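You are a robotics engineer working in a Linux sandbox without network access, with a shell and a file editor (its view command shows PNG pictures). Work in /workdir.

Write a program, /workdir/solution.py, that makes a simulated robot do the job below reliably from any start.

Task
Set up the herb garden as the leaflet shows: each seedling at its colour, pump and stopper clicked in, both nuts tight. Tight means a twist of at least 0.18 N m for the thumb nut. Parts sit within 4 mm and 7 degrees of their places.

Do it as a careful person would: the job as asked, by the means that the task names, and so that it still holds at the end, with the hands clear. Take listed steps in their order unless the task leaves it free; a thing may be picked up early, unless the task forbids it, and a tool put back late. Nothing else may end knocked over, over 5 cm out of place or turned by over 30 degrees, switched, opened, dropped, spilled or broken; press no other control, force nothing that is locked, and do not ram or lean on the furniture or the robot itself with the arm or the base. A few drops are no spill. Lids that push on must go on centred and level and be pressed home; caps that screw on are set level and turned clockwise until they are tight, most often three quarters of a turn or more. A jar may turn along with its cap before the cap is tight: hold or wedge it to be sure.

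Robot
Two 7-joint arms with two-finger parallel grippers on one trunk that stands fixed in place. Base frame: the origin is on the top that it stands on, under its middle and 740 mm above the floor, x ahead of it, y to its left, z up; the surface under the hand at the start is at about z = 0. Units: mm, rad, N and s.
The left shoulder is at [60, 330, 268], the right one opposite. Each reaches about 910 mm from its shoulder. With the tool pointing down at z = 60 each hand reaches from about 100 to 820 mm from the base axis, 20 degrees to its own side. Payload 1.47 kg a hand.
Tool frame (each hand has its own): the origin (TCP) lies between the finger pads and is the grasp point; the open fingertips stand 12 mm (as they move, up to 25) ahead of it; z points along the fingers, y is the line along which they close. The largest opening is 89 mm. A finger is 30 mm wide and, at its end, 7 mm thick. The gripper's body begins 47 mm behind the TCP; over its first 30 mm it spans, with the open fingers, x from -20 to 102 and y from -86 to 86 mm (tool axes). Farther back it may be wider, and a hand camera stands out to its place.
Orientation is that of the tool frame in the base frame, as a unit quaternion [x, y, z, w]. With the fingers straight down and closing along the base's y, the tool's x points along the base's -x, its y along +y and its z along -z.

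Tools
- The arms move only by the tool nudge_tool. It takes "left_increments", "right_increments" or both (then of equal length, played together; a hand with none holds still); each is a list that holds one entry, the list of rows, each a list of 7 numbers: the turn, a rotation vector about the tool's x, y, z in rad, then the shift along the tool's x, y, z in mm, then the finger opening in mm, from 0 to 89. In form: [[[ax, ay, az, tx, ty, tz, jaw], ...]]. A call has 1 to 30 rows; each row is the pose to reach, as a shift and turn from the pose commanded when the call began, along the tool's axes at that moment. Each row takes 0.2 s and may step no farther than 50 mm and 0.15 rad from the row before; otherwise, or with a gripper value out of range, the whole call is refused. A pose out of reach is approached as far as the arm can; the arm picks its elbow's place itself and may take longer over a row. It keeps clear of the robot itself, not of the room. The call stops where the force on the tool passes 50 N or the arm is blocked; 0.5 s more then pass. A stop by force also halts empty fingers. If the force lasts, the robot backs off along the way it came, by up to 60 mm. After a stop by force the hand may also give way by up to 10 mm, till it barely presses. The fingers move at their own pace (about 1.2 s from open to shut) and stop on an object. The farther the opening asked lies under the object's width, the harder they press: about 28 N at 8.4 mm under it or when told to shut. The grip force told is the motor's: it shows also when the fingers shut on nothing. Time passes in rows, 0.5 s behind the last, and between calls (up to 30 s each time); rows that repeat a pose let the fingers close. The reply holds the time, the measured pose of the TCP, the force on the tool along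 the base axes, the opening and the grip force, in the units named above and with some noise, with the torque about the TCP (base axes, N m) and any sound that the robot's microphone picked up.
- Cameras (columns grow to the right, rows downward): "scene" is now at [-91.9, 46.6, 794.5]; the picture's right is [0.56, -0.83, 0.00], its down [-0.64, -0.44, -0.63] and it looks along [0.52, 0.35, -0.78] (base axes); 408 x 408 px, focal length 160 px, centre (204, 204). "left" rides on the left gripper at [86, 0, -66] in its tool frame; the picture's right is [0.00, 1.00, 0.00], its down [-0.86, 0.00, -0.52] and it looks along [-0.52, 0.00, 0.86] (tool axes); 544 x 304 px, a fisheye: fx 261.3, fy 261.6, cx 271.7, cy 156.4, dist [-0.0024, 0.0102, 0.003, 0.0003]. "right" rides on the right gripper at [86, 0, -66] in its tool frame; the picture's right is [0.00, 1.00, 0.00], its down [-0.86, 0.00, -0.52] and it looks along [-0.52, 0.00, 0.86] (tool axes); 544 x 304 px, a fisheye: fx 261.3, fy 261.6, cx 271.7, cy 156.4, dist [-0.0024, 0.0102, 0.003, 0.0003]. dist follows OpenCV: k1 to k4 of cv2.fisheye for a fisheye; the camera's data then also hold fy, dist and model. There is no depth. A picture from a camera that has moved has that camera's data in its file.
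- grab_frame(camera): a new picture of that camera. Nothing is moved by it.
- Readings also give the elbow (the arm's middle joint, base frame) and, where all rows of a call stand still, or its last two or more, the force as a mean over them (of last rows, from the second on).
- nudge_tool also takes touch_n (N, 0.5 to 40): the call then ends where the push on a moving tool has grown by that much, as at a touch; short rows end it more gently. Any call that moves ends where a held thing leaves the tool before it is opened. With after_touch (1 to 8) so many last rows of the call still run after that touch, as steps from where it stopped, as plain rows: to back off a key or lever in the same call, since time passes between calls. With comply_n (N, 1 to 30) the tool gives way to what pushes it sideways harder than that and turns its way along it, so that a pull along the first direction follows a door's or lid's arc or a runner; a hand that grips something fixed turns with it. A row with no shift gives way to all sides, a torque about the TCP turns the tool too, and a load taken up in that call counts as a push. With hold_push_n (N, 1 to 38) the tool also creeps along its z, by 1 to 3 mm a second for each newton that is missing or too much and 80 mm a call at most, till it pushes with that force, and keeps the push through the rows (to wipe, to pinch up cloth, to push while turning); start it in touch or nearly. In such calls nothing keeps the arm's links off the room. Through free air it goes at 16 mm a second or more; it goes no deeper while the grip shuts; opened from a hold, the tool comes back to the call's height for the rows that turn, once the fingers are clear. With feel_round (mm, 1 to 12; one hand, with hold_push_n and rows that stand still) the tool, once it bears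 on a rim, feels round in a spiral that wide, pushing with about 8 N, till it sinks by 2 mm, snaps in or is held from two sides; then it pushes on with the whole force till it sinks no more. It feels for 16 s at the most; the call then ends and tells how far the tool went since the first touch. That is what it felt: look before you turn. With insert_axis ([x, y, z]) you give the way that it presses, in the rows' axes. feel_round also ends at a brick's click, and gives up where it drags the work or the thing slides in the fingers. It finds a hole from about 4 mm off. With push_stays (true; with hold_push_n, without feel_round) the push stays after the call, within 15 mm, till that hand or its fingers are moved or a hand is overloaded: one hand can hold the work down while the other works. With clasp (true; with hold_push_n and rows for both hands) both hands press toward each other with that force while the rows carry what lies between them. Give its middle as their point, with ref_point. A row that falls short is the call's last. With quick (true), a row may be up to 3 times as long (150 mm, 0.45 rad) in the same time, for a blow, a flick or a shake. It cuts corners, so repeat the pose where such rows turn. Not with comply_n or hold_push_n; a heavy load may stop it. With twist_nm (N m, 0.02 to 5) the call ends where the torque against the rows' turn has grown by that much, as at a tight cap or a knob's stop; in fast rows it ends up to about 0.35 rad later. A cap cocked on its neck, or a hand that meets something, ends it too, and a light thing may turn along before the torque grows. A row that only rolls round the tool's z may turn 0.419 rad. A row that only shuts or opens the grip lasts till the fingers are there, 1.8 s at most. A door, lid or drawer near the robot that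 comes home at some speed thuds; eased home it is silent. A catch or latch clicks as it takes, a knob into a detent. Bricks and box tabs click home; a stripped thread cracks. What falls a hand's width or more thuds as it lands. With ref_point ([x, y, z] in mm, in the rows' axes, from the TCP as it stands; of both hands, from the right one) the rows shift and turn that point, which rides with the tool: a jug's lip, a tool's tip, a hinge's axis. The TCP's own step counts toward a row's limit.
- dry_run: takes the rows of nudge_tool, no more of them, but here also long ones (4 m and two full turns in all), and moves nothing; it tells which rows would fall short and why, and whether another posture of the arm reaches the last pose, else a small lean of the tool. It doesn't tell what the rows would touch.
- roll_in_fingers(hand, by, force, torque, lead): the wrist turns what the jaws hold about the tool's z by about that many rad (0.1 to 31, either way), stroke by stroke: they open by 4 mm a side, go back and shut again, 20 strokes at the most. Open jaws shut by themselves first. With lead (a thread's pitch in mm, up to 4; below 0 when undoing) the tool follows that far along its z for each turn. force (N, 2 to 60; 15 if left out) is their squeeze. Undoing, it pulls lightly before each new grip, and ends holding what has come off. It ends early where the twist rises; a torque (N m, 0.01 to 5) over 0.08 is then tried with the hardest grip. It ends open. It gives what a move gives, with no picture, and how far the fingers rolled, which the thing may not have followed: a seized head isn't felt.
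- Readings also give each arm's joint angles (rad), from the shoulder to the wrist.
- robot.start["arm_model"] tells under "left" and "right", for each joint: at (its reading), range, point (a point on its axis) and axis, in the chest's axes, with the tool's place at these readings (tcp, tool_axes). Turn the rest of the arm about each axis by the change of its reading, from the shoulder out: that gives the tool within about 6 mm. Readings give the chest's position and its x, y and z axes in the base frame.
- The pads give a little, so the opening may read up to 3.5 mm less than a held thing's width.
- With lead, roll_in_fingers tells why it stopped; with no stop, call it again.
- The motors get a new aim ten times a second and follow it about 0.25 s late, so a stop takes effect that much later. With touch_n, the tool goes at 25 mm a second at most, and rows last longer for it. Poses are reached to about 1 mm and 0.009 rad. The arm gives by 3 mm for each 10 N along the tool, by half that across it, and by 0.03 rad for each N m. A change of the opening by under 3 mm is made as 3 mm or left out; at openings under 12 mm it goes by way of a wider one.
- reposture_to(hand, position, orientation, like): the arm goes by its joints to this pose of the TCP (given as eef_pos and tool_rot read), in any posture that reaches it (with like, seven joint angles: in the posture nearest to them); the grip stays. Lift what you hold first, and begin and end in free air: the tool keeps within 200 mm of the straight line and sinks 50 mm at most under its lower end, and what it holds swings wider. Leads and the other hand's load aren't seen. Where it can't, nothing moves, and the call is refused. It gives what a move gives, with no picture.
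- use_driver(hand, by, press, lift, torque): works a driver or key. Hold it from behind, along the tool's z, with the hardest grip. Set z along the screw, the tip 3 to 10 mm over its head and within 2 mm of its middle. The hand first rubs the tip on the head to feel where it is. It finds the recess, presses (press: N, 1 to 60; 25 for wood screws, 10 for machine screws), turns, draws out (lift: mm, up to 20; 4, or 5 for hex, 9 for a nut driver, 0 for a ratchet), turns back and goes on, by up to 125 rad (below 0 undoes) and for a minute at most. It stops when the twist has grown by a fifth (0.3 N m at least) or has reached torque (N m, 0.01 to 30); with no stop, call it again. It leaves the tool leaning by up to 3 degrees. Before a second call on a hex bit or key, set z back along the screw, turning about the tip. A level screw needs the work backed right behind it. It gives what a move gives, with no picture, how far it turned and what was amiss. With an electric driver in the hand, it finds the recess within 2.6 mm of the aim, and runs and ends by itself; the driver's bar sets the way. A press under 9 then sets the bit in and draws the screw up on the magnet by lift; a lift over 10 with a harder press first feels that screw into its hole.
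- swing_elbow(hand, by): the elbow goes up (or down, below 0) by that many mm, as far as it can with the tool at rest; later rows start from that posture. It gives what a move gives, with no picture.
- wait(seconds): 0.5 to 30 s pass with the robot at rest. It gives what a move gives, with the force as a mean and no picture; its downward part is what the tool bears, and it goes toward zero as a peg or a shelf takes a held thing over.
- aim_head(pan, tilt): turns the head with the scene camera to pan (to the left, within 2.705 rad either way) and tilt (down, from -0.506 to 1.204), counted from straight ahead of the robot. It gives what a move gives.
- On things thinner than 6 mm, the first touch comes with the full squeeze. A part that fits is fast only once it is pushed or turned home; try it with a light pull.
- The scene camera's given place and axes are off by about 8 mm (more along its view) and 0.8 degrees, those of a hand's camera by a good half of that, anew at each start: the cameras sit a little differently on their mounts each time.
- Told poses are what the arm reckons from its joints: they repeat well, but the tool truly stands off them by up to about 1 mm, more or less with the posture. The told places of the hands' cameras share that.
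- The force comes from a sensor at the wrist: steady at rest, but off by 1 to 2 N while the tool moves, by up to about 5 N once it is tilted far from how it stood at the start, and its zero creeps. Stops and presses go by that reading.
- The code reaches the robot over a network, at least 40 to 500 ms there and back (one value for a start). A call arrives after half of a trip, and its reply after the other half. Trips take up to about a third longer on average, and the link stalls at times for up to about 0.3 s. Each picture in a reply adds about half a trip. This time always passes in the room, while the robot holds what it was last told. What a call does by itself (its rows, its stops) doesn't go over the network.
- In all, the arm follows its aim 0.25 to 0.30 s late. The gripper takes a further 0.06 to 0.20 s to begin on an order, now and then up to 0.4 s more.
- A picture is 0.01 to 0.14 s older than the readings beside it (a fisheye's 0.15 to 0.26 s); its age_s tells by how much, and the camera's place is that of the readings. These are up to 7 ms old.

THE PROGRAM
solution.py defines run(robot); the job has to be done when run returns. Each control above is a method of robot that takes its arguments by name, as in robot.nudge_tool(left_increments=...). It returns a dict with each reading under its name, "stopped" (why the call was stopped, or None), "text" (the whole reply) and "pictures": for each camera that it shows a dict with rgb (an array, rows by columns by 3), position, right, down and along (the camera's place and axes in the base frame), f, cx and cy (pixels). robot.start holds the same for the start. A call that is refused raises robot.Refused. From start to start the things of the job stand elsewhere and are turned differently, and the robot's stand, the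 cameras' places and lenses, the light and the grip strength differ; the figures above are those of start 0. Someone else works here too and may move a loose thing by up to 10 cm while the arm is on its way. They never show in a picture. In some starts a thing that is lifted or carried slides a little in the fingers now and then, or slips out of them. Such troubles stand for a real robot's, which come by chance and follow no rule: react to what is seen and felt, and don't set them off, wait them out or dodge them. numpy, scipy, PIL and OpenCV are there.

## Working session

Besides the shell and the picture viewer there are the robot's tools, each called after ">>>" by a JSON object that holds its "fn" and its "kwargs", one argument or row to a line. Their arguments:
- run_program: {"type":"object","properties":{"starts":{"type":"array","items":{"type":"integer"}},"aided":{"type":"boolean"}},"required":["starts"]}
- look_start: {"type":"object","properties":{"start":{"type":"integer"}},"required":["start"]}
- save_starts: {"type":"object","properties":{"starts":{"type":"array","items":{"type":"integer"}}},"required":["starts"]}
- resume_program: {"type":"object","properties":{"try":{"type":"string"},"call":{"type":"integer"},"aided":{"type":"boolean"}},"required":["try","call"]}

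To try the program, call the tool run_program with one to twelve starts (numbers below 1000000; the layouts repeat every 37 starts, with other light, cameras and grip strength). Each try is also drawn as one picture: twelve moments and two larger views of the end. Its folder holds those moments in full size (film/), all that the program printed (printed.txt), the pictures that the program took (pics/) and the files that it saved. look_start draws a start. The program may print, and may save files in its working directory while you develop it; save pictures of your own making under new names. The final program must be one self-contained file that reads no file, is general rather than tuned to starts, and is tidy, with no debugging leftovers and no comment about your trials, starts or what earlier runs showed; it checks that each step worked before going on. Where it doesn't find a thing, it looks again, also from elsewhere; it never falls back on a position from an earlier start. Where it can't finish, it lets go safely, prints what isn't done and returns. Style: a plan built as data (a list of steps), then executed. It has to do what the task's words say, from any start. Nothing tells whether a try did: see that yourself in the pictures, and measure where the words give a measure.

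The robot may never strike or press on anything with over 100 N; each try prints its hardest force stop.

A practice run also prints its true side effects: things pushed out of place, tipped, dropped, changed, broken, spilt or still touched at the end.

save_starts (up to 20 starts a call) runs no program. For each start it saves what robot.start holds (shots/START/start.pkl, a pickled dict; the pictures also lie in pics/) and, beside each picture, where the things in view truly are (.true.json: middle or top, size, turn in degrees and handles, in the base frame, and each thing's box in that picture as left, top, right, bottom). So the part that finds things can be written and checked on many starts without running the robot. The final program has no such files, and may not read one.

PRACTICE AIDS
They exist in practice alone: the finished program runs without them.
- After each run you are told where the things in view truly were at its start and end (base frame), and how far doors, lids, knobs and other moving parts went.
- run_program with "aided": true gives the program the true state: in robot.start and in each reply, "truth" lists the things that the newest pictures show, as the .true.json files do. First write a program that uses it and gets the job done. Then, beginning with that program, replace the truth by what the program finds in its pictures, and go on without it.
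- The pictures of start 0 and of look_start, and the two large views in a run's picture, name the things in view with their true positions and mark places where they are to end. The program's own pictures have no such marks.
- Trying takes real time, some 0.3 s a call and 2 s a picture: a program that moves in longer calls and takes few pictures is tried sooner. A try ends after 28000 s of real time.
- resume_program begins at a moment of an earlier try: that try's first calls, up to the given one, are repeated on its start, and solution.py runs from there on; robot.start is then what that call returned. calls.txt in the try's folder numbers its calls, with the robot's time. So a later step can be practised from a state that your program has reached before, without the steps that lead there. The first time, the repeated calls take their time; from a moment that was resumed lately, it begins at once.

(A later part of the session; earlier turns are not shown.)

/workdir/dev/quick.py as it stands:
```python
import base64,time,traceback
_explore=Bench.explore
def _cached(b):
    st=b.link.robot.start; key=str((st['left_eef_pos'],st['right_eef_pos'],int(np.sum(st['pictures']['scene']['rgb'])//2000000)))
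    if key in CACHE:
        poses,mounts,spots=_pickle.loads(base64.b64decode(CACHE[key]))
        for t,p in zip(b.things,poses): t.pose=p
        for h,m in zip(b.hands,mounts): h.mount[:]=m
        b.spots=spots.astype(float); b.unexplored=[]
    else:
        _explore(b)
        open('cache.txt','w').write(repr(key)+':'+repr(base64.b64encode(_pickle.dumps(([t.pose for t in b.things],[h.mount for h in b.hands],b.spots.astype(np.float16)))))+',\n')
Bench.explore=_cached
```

>>> {"fn": "run_program", "kwargs": {
  "starts": [6,15,18,1,3,4,5,7],
  "aided": true
}}

```text
start 6: the simulator could not run this start; take another

start 15: the simulator could not run this start; take another

start 18: the simulator could not run this start; take another

start 1: the program ran to its end; ended at 273 s after 124 calls; force stops 0; side effects: none; picture: runs/021_start1/film.png
truly, at the start (base frame, mm): herb garden tank middle [135.0, 178.0, 35.0], turned 0.0 degrees; planting deck middle [417.0, 460.0, 26.0], turned 8.0 degrees; net basket middle [226.0, -413.0, 26.0], turned 170.0 degrees; basil seedling middle [302.0, -305.0, 47.0], turned -90.0 degrees; net basket middle [407.0, -410.0, 26.0], turned -52.0 degrees; thyme seedling middle [109.0, -223.0, 43.0], turned -21.0 degrees; net basket middle [256.0, -13.0, 26.0], turned 162.0 degrees; mint seedling middle [445.0, -287.0, 43.0], turned 8.0 degrees; net basket middle [400.0, -206.0, 26.0], turned -150.0 degrees; sage seedling middle [181.0, -236.0, 43.0], turned 160.0 degrees; lamp post middle [97.0, 562.0, 115.0], turned -121.0 degrees; lamp post middle [151.0, 529.0, 115.0], turned -121.0 degrees; grow lamp middle [397.0, 90.0, 22.0], turned -93.0 degrees; water pump middle [112.0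, -158.0, 17.0], turned 37.0 degrees; thumb nut middle [331.0, -150.0, 10.0], turned -102.0 degrees; thumb nut middle [400.0, -128.0, 10.0], turned -159.0 degrees
truly, at the end (base frame, mm): herb garden tank middle [135.0, 178.0, 35.0], turned 0.0 degrees; planting deck middle [417.0, 460.0, 26.0], turned 8.0 degrees; net basket middle [226.0, -413.0, 26.0], turned 170.0 degrees; basil seedling middle [302.0, -305.0, 47.0], turned -90.0 degrees; net basket middle [407.0, -410.0, 26.0], turned -52.0 degrees; thyme seedling middle [109.0, -223.0, 43.0], turned -21.0 degrees; net basket middle [256.0, -13.0, 26.0], turned 162.0 degrees; mint seedling middle [445.0, -287.0, 43.0], turned 8.0 degrees; net basket middle [400.0, -206.0, 26.0], turned -150.0 degrees; sage seedling middle [181.0, -236.0, 43.0], turned 160.0 degrees; lamp post middle [97.0, 562.0, 115.0], turned -121.0 degrees; grow lamp middle [397.0, 90.0, 22.0], turned -93.0 degrees; water pump middle [112.0, -158.0, 17.0], turned 37.0 degrees; thumb nut middle [331.0, -150.0, 10.0], turned -102.0 degrees; thumb nut middle [400.0, -128.0, 10.0], turned -159.0 degrees; filler stopper middle [174.0, -61.0, 13.0], turned -96.0 degrees
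Stopped, as the mint was not found. Not done: pump, deck, stopper, basket, basket, basket, basket, basil, thyme, mint, sage, post, post, lamp, nut, nut.

start 3: the program ran to its end; ended at 1727 s after 675 calls; force stops 0; side effects: none; picture: runs/021_start3/film.png
truly, at the start (base frame, mm): herb garden tank middle [241.0, 78.0, 35.0], turned 120.0 degrees; planting deck middle [346.0, 347.0, 26.0], turned 1.0 degrees; net basket middle [58.0, -195.0, 26.0], turned -93.0 degrees; basil seedling middle [352.0, -355.0, 47.0], turned -90.0 degrees; net basket middle [394.0, -471.0, 26.0], turned -167.0 degrees; thyme seedling middle [244.0, -355.0, 47.0], turned -90.0 degrees; net basket middle [168.0, -217.0, 26.0], turned 27.0 degrees; mint seedling middle [515.0, -468.0, 43.0], turned 132.0 degrees; net basket middle [580.0, -257.0, 26.0], turned 104.0 degrees; sage seedling middle [292.0, -257.0, 43.0], turned 125.0 degrees; lamp post middle [352.0, 450.0, 115.0], turned -85.0 degrees; lamp post middle [416.0, 456.0, 115.0], turned -85.0 degrees; grow lamp middle [434.0, 89.0, 22.0], turned -90.0 degrees; water pump middle [308.0, -150.0, 17.0], turned -31.0 degrees; thumb nut middle [480.0, -142.0, 10.0], turned -75.0 degrees; thumb nut middle [397.0, -159.0, 10.0], turned -21.0 degrees
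truly, at the end (base frame, mm): herb garden tank middle [241.0, 80.0, 35.0], turned 121.0 degrees; planting deck middle [242.0, 80.0, 72.0], turned 121.0 degrees; net basket middle [202.0, 145.0, 52.0], turned 178.0 degrees; basil seedling middle [290.0, -4.0, 72.0], turned -29.0 degrees; net basket middle [261.0, 46.0, 52.0], turned -92.0 degrees; thyme seedling middle [261.0, 46.0, 72.0], turned -14.0 degrees; net basket middle [231.0, 95.0, 52.0], turned 42.0 degrees; mint seedling middle [231.0, 95.0, 72.0], turned -32.0 degrees; net basket middle [290.0, -5.0, 52.0], turned 48.0 degrees; sage seedling middle [201.0, 145.0, 72.0], turned 111.0 degrees; lamp post middle [157.0, 222.0, 115.0], turned -150.0 degrees; lamp post middle [325.0, -61.0, 115.0], turned -151.0 degrees; grow lamp middle [242.0, 81.0, 204.0], turned 121.0 degrees; thumb nut middle [325.0, -61.0, 219.0], turned -99.0 degrees; thumb nut middle [157.0, 222.0, 220.0], turned -2.0 degrees; filler stopper middle [179.0, 185.0, 70.0], turned 121.0 degrees

start 4: the simulator could not run this start; take another

start 5: the program ran to its end; ended at 1977 s after 695 calls; force stops 0; side effects: none; picture: runs/021_start5/film.png
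truly, at the start (base frame, mm): herb garden tank middle [251.0, 175.0, 35.0], turned 64.0 degrees; planting deck middle [349.0, 491.0, 26.0], turned 0.0 degrees; net basket middle [217.0, -372.0, 26.0], turned -86.0 degrees; basil seedling middle [407.0, -222.0, 47.0], turned -89.0 degrees; net basket middle [159.0, -73.0, 26.0], turned -159.0 degrees; thyme seedling middle [264.0, -186.0, 43.0], turned -116.0 degrees; net basket middle [630.0, -130.0, 26.0], turned 78.0 degrees; mint seedling middle [415.0, -305.0, 43.0], turned 157.0 degrees; net basket middle [532.0, -95.0, 26.0], turned 110.0 degrees; sage seedling middle [353.0, -223.0, 47.0], turned -89.0 degrees; lamp post middle [211.0, 600.0, 115.0], turned -85.0 degrees; lamp post middle [274.0, 606.0, 115.0], turned -85.0 degrees; grow lamp middle [466.0, 155.0, 22.0], turned -87.0 degrees; water pump middle [49.0, -95.0, 17.0], turned 55.0 degrees; thumb nut middle [315.0, -75.0, 10.0], turned -16.0 degrees; thumb nut middle [423.0, -61.0, 10.0], turned -124.0 degrees
truly, at the end (base frame, mm): herb garden tank middle [255.0, 178.0, 35.0], turned 64.0 degrees; planting deck middle [256.0, 179.0, 72.0], turned 64.0 degrees; net basket middle [288.0, 249.0, 52.0], turned -52.0 degrees; basil seedling middle [211.0, 91.0, 72.0], turned 50.0 degrees; net basket middle [237.0, 144.0, 52.0], turned 114.0 degrees; thyme seedling middle [236.0, 144.0, 72.0], turned -82.0 degrees; net basket middle [211.0, 92.0, 52.0], turned -158.0 degrees; mint seedling middle [262.0, 197.0, 72.0], turned 131.0 degrees; net basket middle [262.0, 197.0, 52.0], turned 99.0 degrees; sage seedling middle [287.0, 249.0, 72.0], turned -40.0 degrees; lamp post middle [182.0, 31.0, 115.0], turned 62.0 degrees; lamp post middle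 [327.0, 325.0, 115.0], turned 62.0 degrees; grow lamp middle [256.0, 179.0, 204.0], turned 64.0 degrees; thumb nut middle [182.0, 31.0, 219.0], turned -115.0 degrees; thumb nut middle [327.0, 325.0, 219.0], turned -162.0 degrees; filler stopper middle [310.0, 288.0, 70.0], turned 63.0 degrees

start 7: the simulator could not run this start; take another
```

```bash
cd /workdir; ls; ls runs | tail -20; wc -l src/*.py; cat tools/n.sh; cat tools/build.py
```

```text
dev
old_caches
pics
runs
shots
solution.py
src
start0
tools
016_start23
016_start3
016_start6
017_start2
017_start23
017_start6
018_start10
018_start15
018_start18
018_start6
019_start18
020_start18
021_start1
021_start15
021_start18
021_start3
021_start4
021_start5
021_start6
021_start7
   187 src/a_geometry.py
   231 src/b_models.py
   280 src/c_vision.py
   189 src/d_finding.py
   113 src/e_arms.py
   274 src/f_rig.py
   225 src/g_bench.py
   130 src/h_grasps.py
   159 src/i_job.py
   248 src/j_steps.py
  2036 total
#!/bin/bash
# n.sh RUN [grep args]
r=$1; shift
sed -E "s/.(left|right) joints allow a turn about the tool's z of.: /T/; s/; the commanded pose is now the measured one//; s/ sp\[.*//; s/'stopped': 'stopped in row [0-9]+ \((left|right) hand\): //; s/'the (left|right) tool went since the first touch'/went/; s/it sank and bears again, or is held from two sides/SANK/; s/\[-?0.0 -?0.0 -?0.0\]//g" /workdir/runs/$r/notes.txt | cut -c1-210 | if [ $# -gt 0 ]; then grep "$@"; else cat; fi
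import glob,sys
src='\n\n'.join(open(f).read().rstrip('\n')+'\n' for f in sorted(glob.glob('/workdir/src/*.py')))
for extra in [a for a in sys.argv[1:] if a!='fresh']:
    if extra.endswith('quick.py'): src+='\n\nCACHE={\n'+''.join(open(f).read() for f in sorted(glob.glob('/workdir/runs/*/cache.txt')) if f.split('/')[-2]>'018' and 'fresh' not in sys.argv)+'}\n'
    src+='\n\n'+open(extra).read()
open('/workdir/solution.py','w').write(src)
```

```bash
cd /workdir; for s in 1 15 18 3 4 5 6 7; do echo == $s; ls -la runs/021_start$s | head -14; done
```

```text
== 1
total 7328
drwxr-xr-x  4 agent agent    4096 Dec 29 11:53 .
drwxr-xr-x 49 agent agent    4096 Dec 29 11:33 ..
-rw-r--r--  1 agent agent    2839 Jan  1  1970 calls.txt
drwxr-xr-x  2 agent agent    4096 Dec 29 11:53 film
-rw-r--r--  1 agent agent 1174055 Jan  1  1970 film.png
-rw-r--r--  1 agent agent 6138581 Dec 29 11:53 log.pkl
-rw-r--r--  1 agent agent       0 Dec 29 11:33 notes.txt
drwxr-xr-x  2 agent agent    4096 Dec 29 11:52 pics
-rw-r--r--  1 agent agent     153 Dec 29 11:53 printed.txt
-rw-r--r--  1 agent agent  160962 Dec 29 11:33 solution.py
== 15
total 184
drwxr-xr-x  4 agent agent   4096 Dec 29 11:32 .
drwxr-xr-x 49 agent agent   4096 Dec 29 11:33 ..
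drwxr-xr-x  2 agent agent   4096 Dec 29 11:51 .link
-rw-r--r--  1 agent agent   4822 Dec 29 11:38 notes.txt
drwxr-xr-x  2 agent agent   4096 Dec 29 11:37 pics
-rw-r--r--  1 agent agent      0 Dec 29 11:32 printed.txt
-rw-r--r--  1 agent agent 160962 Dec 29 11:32 solution.py
== 18
total 184
drwxr-xr-x  4 agent agent   4096 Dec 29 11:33 .
drwxr-xr-x 49 agent agent   4096 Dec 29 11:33 ..
drwxr-xr-x  2 agent agent   4096 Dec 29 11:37 .link
-rw-r--r--  1 agent agent   4452 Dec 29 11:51 notes.txt
drwxr-xr-x  2 agent agent   4096 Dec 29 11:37 pics
-rw-r--r--  1 agent agent      0 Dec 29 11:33 printed.txt
-rw-r--r--  1 agent agent 160962 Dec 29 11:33 solution.py
== 3
total 33300
drwxr-xr-x  4 agent agent     4096 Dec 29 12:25 .
drwxr-xr-x 49 agent agent     4096 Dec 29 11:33 ..
-rw-r--r--  1 agent agent    14186 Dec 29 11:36 cache.txt
-rw-r--r--  1 agent agent    15926 Jan  1  1970 calls.txt
drwxr-xr-x  2 agent agent     4096 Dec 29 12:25 film
-rw-r--r--  1 agent agent  1011918 Jan  1  1970 film.png
-rw-r--r--  1 agent agent 32825944 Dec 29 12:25 log.pkl
-rw-r--r--  1 agent agent    25345 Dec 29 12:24 notes.txt
drwxr-xr-x  2 agent agent    12288 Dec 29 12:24 pics
-rw-r--r--  1 agent agent        0 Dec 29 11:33 printed.txt
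-rw-r--r--  1 agent agent   160962 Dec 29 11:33 solution.py
== 4
total 176
drwxr-xr-x  4 agent agent   4096 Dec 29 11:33 .
drwxr-xr-x 49 agent agent   4096 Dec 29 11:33 ..
drwxr-xr-x  2 agent agent   4096 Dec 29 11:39 .link
-rw-r--r--  1 agent agent      0 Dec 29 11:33 notes.txt
drwxr-xr-x  2 agent agent   4096 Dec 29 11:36 pics
-rw-r--r--  1 agent agent      0 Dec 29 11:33 printed.txt
-rw-r--r--  1 agent agent 160962 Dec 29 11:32 solution.py
== 5
total 31788
drwxr-xr-x  4 agent agent     4096 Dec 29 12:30 .
drwxr-xr-x 49 agent agent     4096 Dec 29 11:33 ..
-rw-r--r--  1 agent agent    14187 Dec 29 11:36 cache.txt
-rw-r--r--  1 agent agent    16531 Jan  1  1970 calls.txt
drwxr-xr-x  2 agent agent     4096 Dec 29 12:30 film
-rw-r--r--  1 agent agent  1098251 Jan  1  1970 film.png
-rw-r--r--  1 agent agent 31188375 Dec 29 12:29 log.pkl
-rw-r--r--  1 agent agent    25424 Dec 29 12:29 notes.txt
drwxr-xr-x  2 agent agent    12288 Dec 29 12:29 pics
-rw-r--r--  1 agent agent        0 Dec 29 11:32 printed.txt
-rw-r--r--  1 agent agent   160962 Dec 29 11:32 solution.py
== 6
total 192
drwxr-xr-x  4 agent agent   4096 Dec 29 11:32 .
drwxr-xr-x 49 agent agent   4096 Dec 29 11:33 ..
drwxr-xr-x  2 agent agent  12288 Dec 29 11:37 .link
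-rw-r--r--  1 agent agent   6358 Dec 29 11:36 notes.txt
drwxr-xr-x  2 agent agent   4096 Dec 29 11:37 pics
-rw-r--r--  1 agent agent      0 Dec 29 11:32 printed.txt
-rw-r--r--  1 agent agent 160962 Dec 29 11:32 solution.py
== 7
total 200
drwxr-xr-x  4 agent agent   4096 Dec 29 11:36 .
drwxr-xr-x 49 agent agent   4096 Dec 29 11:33 ..
drwxr-xr-x  2 agent agent   4096 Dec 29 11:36 .link
-rw-r--r--  1 agent agent  14187 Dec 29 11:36 cache.txt
-rw-r--r--  1 agent agent    253 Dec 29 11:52 notes.txt
drwxr-xr-x  2 agent agent   4096 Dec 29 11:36 pics
-rw-r--r--  1 agent agent    212 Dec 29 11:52 printed.txt
-rw-r--r--  1 agent agent 160962 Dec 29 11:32 solution.py
```

```bash
cd /workdir; cat src/a_geometry.py src/b_models.py
```

```text
"""Assembles the indoor herb garden in the order of its leaflet.

The hand cameras find every part by matching a model of it to their pictures.
Each part is picked up, checked in the fingers, set in its place and checked again.
Lengths are in mm, angles in rad and forces in N; a pose is a 4 x 4 matrix.
"""
import contextlib
import copy
import functools
import itertools
from dataclasses import dataclass
from typing import Callable

import cv2
import numpy as np
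from scipy import ndimage
from scipy.spatial.transform import Rotation

DEG = np.pi / 180
UP = np.array([0.0, 0.0, 1.0])


# ---------------------------------------------------------------- geometry

def pose_of(point=(0, 0, 0), rotation=None):
    pose = np.eye(4)
    pose[:3, 3] = point
    if rotation is not None:
        pose[:3, :3] = rotation
    return pose


def shift(x=0.0, y=0.0, z=0.0):
    return pose_of((x, y, z))


def spin(x=0.0, y=0.0, z=0.0):
    return pose_of(rotation=Rotation.from_rotvec([x, y, z]).as_matrix())


def standing(point, yaw=0.0):
    return pose_of(point) @ spin(z=yaw)


def inverse(pose):
    return pose_of(-pose[:3, :3].T @ pose[:3, 3], pose[:3, :3].T)


def carry(pose, points):
    return np.asarray(points, float) @ pose[:3, :3].T + pose[:3, 3]


def raised(pose, height):
    return shift(z=height) @ pose


def origin(pose):
    return pose[:3, 3].copy()


def heading(pose):
    return np.arctan2(pose[1, 0], pose[0, 0])


def lean(pose):
    return np.arccos(np.clip(pose[2, 2], -1, 1))


def turn_between(a, b):
    """The rotation vector from pose a to pose b, in a's axes."""
    return Rotation.from_matrix(a[:3, :3].T @ b[:3, :3]).as_rotvec()


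def displaced(pose, step):
    """The pose after a shift step[:3] and a turn step[3:] in its own axes."""
    return pose @ pose_of(step[:3], Rotation.from_rotvec(step[3:6]).as_matrix())


def norm(vectors):
    return np.linalg.norm(vectors, axis=-1)


def unit(vectors):
    return vectors / np.maximum(norm(vectors), 1e-9)[..., None]


def wrap(angle):
    return (angle + np.pi) % (2 * np.pi) - np.pi


def tool_down(point, yaw, pitch=0.0):
    """A tool pose whose camera faces along yaw; pitch swings the fingers the same way."""
    return standing(point, yaw) @ spin(y=np.pi - pitch)


class Piece:
    """A convex prism or cone: the unit from which models, obstacles and the gripper are made.

    tone names its colour; a hollow piece is an opening in the solid piece listed before it.
    A crisp piece's outline shows even against its own tone.
    """

    def __init__(self, outline, low, high, tone=None, taper=1.0, hollow=False, drawn=True, crisp=False, pose=None):
        outline = np.asarray(outline, float)
        middle, count = outline.mean(0), len(outline)
        bottom = np.c_[middle + (outline - middle) * taper, np.full(count, low)]
        top = np.c_[outline, np.full(count, high)]
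        if pose is not None:
            bottom, top = carry(pose, bottom), carry(pose, top)
        after = np.roll(np.arange(count), -1)
        axis = UP if pose is None else pose[:3, 2]
        self.normals = np.vstack([unit(np.cross(top[after] - top, top - bottom)), -axis, axis])
        self.offsets = np.sum(self.normals * np.vstack([top, bottom[0], top[0]]), 1)
        sides = np.arange(count)
        self.starts = np.vstack([top, bottom[after], bottom[after]])
        self.ends = np.vstack([top[after], bottom, top[after]])
        self.faces = np.vstack([np.c_[np.full(count, count + 1), sides],
                                np.c_[np.full(count, count), sides], np.c_[sides, after]])
        self.corners = np.vstack([bottom, top])
        self.tone, self.count = tone, count
        self.hollow, self.drawn, self.crisp = hollow, drawn and tone is not None, crisp

    def placed(self, pose):
        moved = copy.copy(self)
        moved.normals = self.normals @ pose[:3, :3].T
        moved.offsets = self.offsets + moved.normals @ pose[:3, 3]
        moved.starts, moved.ends, moved.corners = (carry(pose, p) for p in (self.starts, self.ends, self.corners))
        return moved

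    def distance(self, points):
        """A lower bound on the distance of points from the piece, negative inside."""
        return (points @ self.normals.T - self.offsets).max(-1)

    def crossing(self, eye, rays):
        """Where the lines eye + t * ray enter and leave the piece."""
        room = self.offsets - self.normals @ eye
        speed = rays @ self.normals.T
        time = room / np.where(np.abs(speed) < 1e-9, 1e-9, speed)
        return np.where(speed < -1e-9, time, -np.inf).max(-1), np.where(speed >= -1e-9, time, np.inf).min(-1)

    def outline(self, eye, spacing):
        """Points on the silhouette seen from eye, and the silhouette's direction at each."""
        facing = self.normals @ eye > self.offsets
        if self.hollow:
            facing[:self.count] = ~facing[:self.count]
        first, second = facing[self.faces[:, 0]], facing[self.faces[:, 1]]
        chosen = first != second
        if self.hollow:
            chosen[2 * self.count:] = False
        starts, runs = self.starts[chosen], (self.ends - self.starts)[chosen]
        sense = np.where(first[chosen] != self.hollow, 1.0, -1.0)
        lengths = norm(runs)
        reach = np.cumsum(lengths)
        if not len(reach):
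            return np.zeros((0, 3)), np.zeros((0, 3))
        along = np.arange(spacing / 2, reach[-1], spacing)
        index = np.searchsorted(reach, along)
        share = 1 - (reach[index] - along) / lengths[index]
        return starts[index] + runs[index] * share[:, None], unit(runs[index]) * sense[index, None]


def block(xs, ys, zs, tone=None, corner=0.0, **options):
    (x0, x1), (y0, y1) = sorted(xs), sorted(ys)
    outline = []
    for k, (x, y) in enumerate([(x1 - corner, y1 - corner), (x0 + corner, y1 - corner),
                                (x0 + corner, y0 + corner), (x1 - corner, y0 + corner)]):
        for angle in (k + np.linspace(0, 1, 4 if corner else 1)) * np.pi / 2:
            outline.append((x + corner * np.cos(angle), y + corner * np.sin(angle)))
    return Piece(outline, *sorted(zs), tone, **options)


def cone(radius, zs, tone=None, foot=None, at=(0, 0), **options):
    count = 32 if radius > 8 and tone else 16
    angles = np.arange(count) * 2 * np.pi / count
    outline = np.c_[np.cos(angles), np.sin(angles)] * radius * (1 + 3 / count ** 2) + at
    return Piece(outline, *zs, tone, taper=(foot or radius) / radius, **options)


def around(size):
    return -size / 2, size / 2


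def line_of(start, end, step, turn_step):
    """Evenly spaced poses on the straight way from start to end, without start."""
    run, turn = origin(end) - origin(start), turn_between(start, end)
    count = int(max(1, np.ceil(norm(run) / step), np.ceil(norm(turn) / turn_step)))
    return [shift(*run * k / count) @ start @ spin(*turn * k / count) for k in range(1, count + 1)]
# ---------------------------------------------------------------- the kit

SHADES = {
    "wood": [(124, 98, 73), (80, 62, 45), (165, 135, 105)],
    "white": [(195, 196, 192), (140, 140, 138)],
    "grey": [(72, 75, 79), (100, 101, 105)],
    "black": [(32, 30, 28), (16, 15, 14)],
    "green": [(63, 115, 68), (46, 62, 32), (75, 98, 56), (117, 149, 121)],
    "yellow": [(160, 134, 45), (104, 80, 24), (105, 80, 42)],
    "blue": [(47, 53, 75), (62, 66, 83), (125, 140, 187)],
    "purple": [(62, 40, 60), (153, 128, 185)],
    "red": [(145, 52, 43), (85, 35, 28)],
    "soil": [(34, 23, 14)],
}
TONES = {"shade": (120, 114, 107), "steel": (120, 120, 124), "mirror": (90, 76, 60),
         **{tone: shades[0] for tone, shades in SHADES.items()}}
LOOKS = {"white": ("white", "grey"), "shade": ("white", "grey"), "steel": ("white", "grey", "blue"),
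         "mirror": ("grey",), "grey": ("grey", "black", "blue"), "black": ("black", "grey"), "soil": ("soil", "black", "grey")}
WOOD = np.array(TONES["wood"], float)

HERBS = {"basil": "green", "thyme": "yellow", "mint": "blue", "sage": "purple"}
HOLES = {"basil": (-98.0, 2.0), "thyme": (-40.0, 2.0), "mint": (18.0, 2.0), "sage": (76.0, 2.0)}
RING_X, TANK_FLOOR, LEDGE, TANK_RIM = 120.0, 4.0, 60.0, 70.0
SOCKET_X, SOCKET_FLOOR, SOCKET_TOP = 164.0, 6.0, 60.0
DECK_LONG, DECK_WIDE = 290.0, 106.0
DECK_THICK, FIN_Y, FIN_THICK, FIN_TOP, STOPPER_X = 6.0, 41.6, 11.8, 24.0, 122.0
FLANGE, BASKET_RIM, BASKET_TOP, BASKET_FLOOR = 9.0, 40.0, 51.0, 3.0
POST_WIDE, POST_SHOULDER, POST_TOP = 16.0, 190.0, 218.0
LAMP_THICK, STUD_TOP, NUT_TOP, NUT_SEAT = 16.0, 12.0, 19.0, 14.0
ENDS = (-1, 1)


def white_block(xs, ys, height, corner=0.0):
    """A white block of which only the top's outline is reliable, as its sides lie in shade."""
    return [block(xs, ys, (height - 0.5, height), "white", corner),
            block(xs, ys, (0, height - 0.5), "shade", corner, drawn=False)]


def tank_model():
    inside = around(294), around(108.4)
    pieces = []
    for piece in white_block(around(299.5), around(114.7), TANK_RIM, 7.5):
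        pieces += [piece, block(*inside, (TANK_FLOOR, TANK_RIM), corner=5, hollow=True)]
    pieces += [block(*inside, (0, TANK_FLOOR + 0.1), "white", drawn=False),
               cone(21, (TANK_FLOOR, 12.2), "green", at=(RING_X, 0)),
               cone(17.85, (TANK_FLOOR, 12.2), "green", at=(RING_X, 0), hollow=True)]
    for end in ENDS:
        pieces += white_block((end * 150, end * 178), around(28), SOCKET_TOP)
    return pieces


def deck_model():
    plate = (0, DECK_THICK)
    pieces = [block(around(DECK_LONG), around(DECK_WIDE), plate, "grey"), cone(9.5, plate, "grey", at=(STOPPER_X, 0), hollow=True)]
    pieces += [cone(20, plate, "grey", at=hole, hollow=True) for hole in HOLES.values()]
    pieces += [block(around(139), np.add(FIN_Y, around(FIN_THICK)), (DECK_THICK, FIN_TOP), "grey")]
    return pieces + [block(np.add(HOLES[herb][0], around(46.3)), (-47.25, -29), (DECK_THICK, DECK_THICK + 0.2), tone)
                     for herb, tone in HERBS.items()]


def lamp_model():
    top = (LAMP_THICK, LAMP_THICK + 0.1)
    return [*white_block(around(360), around(46), LAMP_THICK), block(around(259), around(22.75), top, "green"),
            *(cone(4, top, "black", at=(end * SOCKET_X, 0)) for end in ENDS)]


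def seedling_model(tone):
    return [cone(16.9, (39.5, 64), tone, foot=15.8), cone(15.5, (0, 39.5), "soil", foot=11), cone(9, (70, 86), "green", drawn=False)]


def post_model():
    """Its sides mirror the table, so only its ends are gone by."""
    square, rim = (around(POST_WIDE), around(POST_WIDE)), POST_SHOULDER - 0.5
    return [block(*square, (rim, POST_SHOULDER), "steel"), cone(3, (POST_SHOULDER, POST_TOP), "steel"),
            block(*square, (172, rim), "mirror"), block(*square, (8, 172), "mirror", drawn=False), block(*square, (0, 8), "mirror")]


def leaflet_model():
    slope = spin(y=-np.pi / 3)
    return [block((0, 297), around(420), (-1, 0), "white", pose=slope),
            *(block((x, x + 30), around(420), (-2, -1), "white", pose=slope, drawn=False) for x in (0, 130, 267))]


def tank_hull():
    walls = [block(around(300), (end * 54.2, end * 57.5), (0, TANK_RIM)) for end in ENDS]
    walls += [block((end * 147, end * 150), around(115), (0, TANK_RIM)) for end in ENDS]
    return walls + [block((end * 150, end * 178), around(28), (0, SOCKET_TOP)) for end in ENDS]


@dataclass(eq=False)
class Kind:
    """What a sort of part looks like, the room that it takes and how it is held.

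    sides counts the turns about z that look alike; 0 stands for round. It is looked for upright on a
    support, with some play in height and lean, or fallen over by one of the tilts. The fingers close along
    its y on a width about y = across, with their tips at one of the heights holds and slides along x.
    To keep clear of a neighbour they may lean sideways by one of the rolls.
    """
    model: list
    hull: list
    count: int = 1
    sides: int = 0
    support: float = 0.0
    play: tuple = (0.0, 0.0)
    tilts: tuple = ()
    width: float = 0.0
    across: float = 0.0
    holds: tuple = ()
    slides: tuple = (0,)
    rolls: tuple = (0,)
    squeeze: float = 10.0

    def __post_init__(self):
        self.corners = np.vstack([piece.corners for piece in self.hull])
        self.height = self.corners[:, 2].max()
        self.reach = norm(self.corners[:, :2]).max()
        self.turns = np.array([spin(z=2 * np.pi * k / (self.sides or 24)) for k in range(self.sides or 24)])

    def fallen(self, tilt):
        """Its pose when it has tipped over and lies on the table at the origin."""
        pose = spin(y=-tilt * DEG) @ shift(z=-self.height / 2)
        return raised(pose, -carry(pose, self.corners)[:, 2].min())


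KINDS = {
    "lamp": Kind(lamp_model(), [block(around(360), around(46), (0, LAMP_THICK))],
                 sides=2, support=12, play=(10, 0.15), width=46, holds=(2.5, 6, 9), slides=(0, -25, 25), rolls=(0, -0.12, 0.12)),
    "deck": Kind(deck_model(), [block(around(DECK_LONG), around(DECK_WIDE), (0, DECK_THICK)),
                                block(around(140), np.add(FIN_Y, around(FIN_THICK)), (0, FIN_TOP))],
                 sides=1, support=12, play=(10, 0.1), width=FIN_THICK, across=FIN_Y, holds=(14,),
                 slides=(0, -15, 15, -30, 30, -42, 42, -54, 54)),
    "tank": Kind(tank_model(), tank_hull(), sides=1),
    "carton": Kind([*(block(around(126), around(388), (z, z + 1), tone, drawn=False) for z, tone in ((0, "white"), (152, "green"))),
                    block(around(126), around(388), (0, 153), "green")], [block(around(140), around(410), (0, 160))], sides=2),
    "leaflet": Kind(leaflet_model(), [Piece([(-5, 0), (200, 0), (157, 266), (145, 266)], *around(434), pose=spin(x=np.pi / 2))],
                    sides=1),
    "stopper": Kind([cone(13, (FLANGE, 12), "red"), block(around(20), around(7.75), (12, 25.5), "red"),
                     cone(8, (0, FLANGE), "red", foot=6)], [cone(13, (0, 12)), block(around(21), around(8), (12, 26))],
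                    sides=2, width=8, holds=(13.5,)),
    **{herb: Kind(seedling_model(tone), [cone(17, (0, 64.5), foot=13), cone(15, (64.5, 86))],
                  support=2, play=(1, 0), width=32.5, holds=(51.5,), squeeze=3) for herb, tone in reversed(HERBS.items())},
    "basket": Kind([cone(23.6, (BASKET_RIM, BASKET_TOP), "black"), cone(19.5, (0, BASKET_RIM), "black", foot=14)],
                   [cone(23.6, (BASKET_RIM, BASKET_TOP)), cone(20, (0, BASKET_RIM), foot=14)],
                   count=4, width=47.2, holds=(41.5,), squeeze=4),
    "pump": Kind([cone(16.4, (0, 34.5), "black"), cone(4.75, (34.5, 45.3), "green")], [cone(16.6, (0, 35)), cone(5, (35, 46))],
                 tilts=(90,), width=33.6, holds=(18, 6), slides=(0, -5, 5)),
    "nut": Kind([cone(12.2, (NUT_TOP - 0.1, NUT_TOP), "green", crisp=True), cone(12.1, (1.5, NUT_TOP - 0.1), "green", foot=12.6)],
                [cone(14, (0, NUT_TOP))], count=2, width=27.5, holds=(4,)),
    "post": Kind(post_model(),
                 [block(around(POST_WIDE), around(POST_WIDE), (0, POST_SHOULDER)), cone(3, (POST_SHOULDER, POST_TOP))],
                 count=2, sides=4, support=6, width=POST_WIDE, holds=(158, 168)),
}


STUD = [block((-16, 16), around(46), (-1, 0), "white", drawn=False), cone(4, (0, 0.1), "black"), cone(2.8, (0, STUD_TOP), "grey")]


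@dataclass(eq=False)
class Thing:
    """One part or fixture, and the base to which it has been fitted. One that is askew may lie at any height and lean."""
    name: str
    pose: np.ndarray = None
    base: "Thing" = None
    askew: bool = False

    @property
    def root(self):
        return self.base.root if self.base else self

    @property
    def kind(self):
        return KINDS[self.name]

    @property
    def middle(self):
        return carry(self.pose, (0, 0, self.kind.height / 2))


# ---------------------------------------------------------------- the gripper

CAMERA = pose_of((86, 0, -66)) @ spin(y=-0.5435) @ spin(z=np.pi / 2)


def finger_tips(opening):
    """How far the fingertips stand ahead of the TCP."""
    return 12 + 13 * np.sqrt(max(0.0, 1 - (opening / 89) ** 2))


def finger_pieces(opening):
    """The fingers as they hide things from the hand's own camera."""
    tip, inner = finger_tips(opening), opening / 2
    pieces = []
    for side in ENDS:
        pieces += [block((-16.5, 16.5), (side * (inner - 0.5), side * (inner + 8.5)), (tip - 22, tip + 1)),
                   block((-17, 17), (side * (inner - 0.5), side * (inner + 14)), (tip - 64, tip - 18)),
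                   block((-17, 17), (side * (inner - 2), side * (inner + 24)), (tip - 70, tip - 34))]
    return pieces


def shell(xs, ys, zs, spacing):
    """Points on the surface of a box, as balls of no radius."""
    axes = [np.linspace(low, high, int(np.ceil(abs(high - low) / spacing)) + 1) for low, high in (xs, ys, zs)]
    grid = np.stack(np.meshgrid(*axes, [0.0], indexing="ij"), -1)[..., 0, :]
    outer = np.ones(grid.shape[:3], bool)
    outer[1:-1, 1:-1, 1:-1] = False
    return grid[outer]


def rod(start, end, radius, count):
    return np.c_[np.linspace(start, end, count), np.full(count, radius)]


@functools.cache
def gripper_balls(opening):
    """The gripper's shape as rows of x, y, z and radius in the tool frame."""
    tip, inner = finger_tips(opening), opening / 2
    knuckle = (0, 44 + 0.385 * opening, tip - 67 - 0.145 * opening)
    half = np.vstack([shell(around(30), (inner, inner + 7.3), (tip - 20, tip), 8),
                      shell(around(30), (inner + 4, inner + 13), (tip - 46, tip - 28), 15),
                      rod((0, inner + 11, tip - 47), knuckle, 9, 5), rod(knuckle, (0, 45, -82), 9, 3)])
    return np.vstack([half, half * (1, -1, 1, 1),
                      shell((-23, 31), around(104), (-75, -47), 15), shell((-34, 36), around(100), (-150, -92), 20),
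                      shell((-58, -33), around(32), (-119, -82), 16), shell((80, 111), around(28), (-96, -65), 15),
                      rod((38, 0, -120), (85, 0, -88), 9, 4), rod((0, 0, -170), (0, 0, -250), 46, 3)])


def part_balls(kind):
    """Points on the edges of a part's hull, for checking its way while it is carried."""
    points = [np.linspace(a, b, int(norm(b - a) / 25) + 2) for piece in kind.hull
              for a, b in zip(piece.starts, piece.ends) if piece.count == 4 or norm(b - a) > 9]
    return np.pad(np.vstack(points), ((0, 0), (0, 1)))
```

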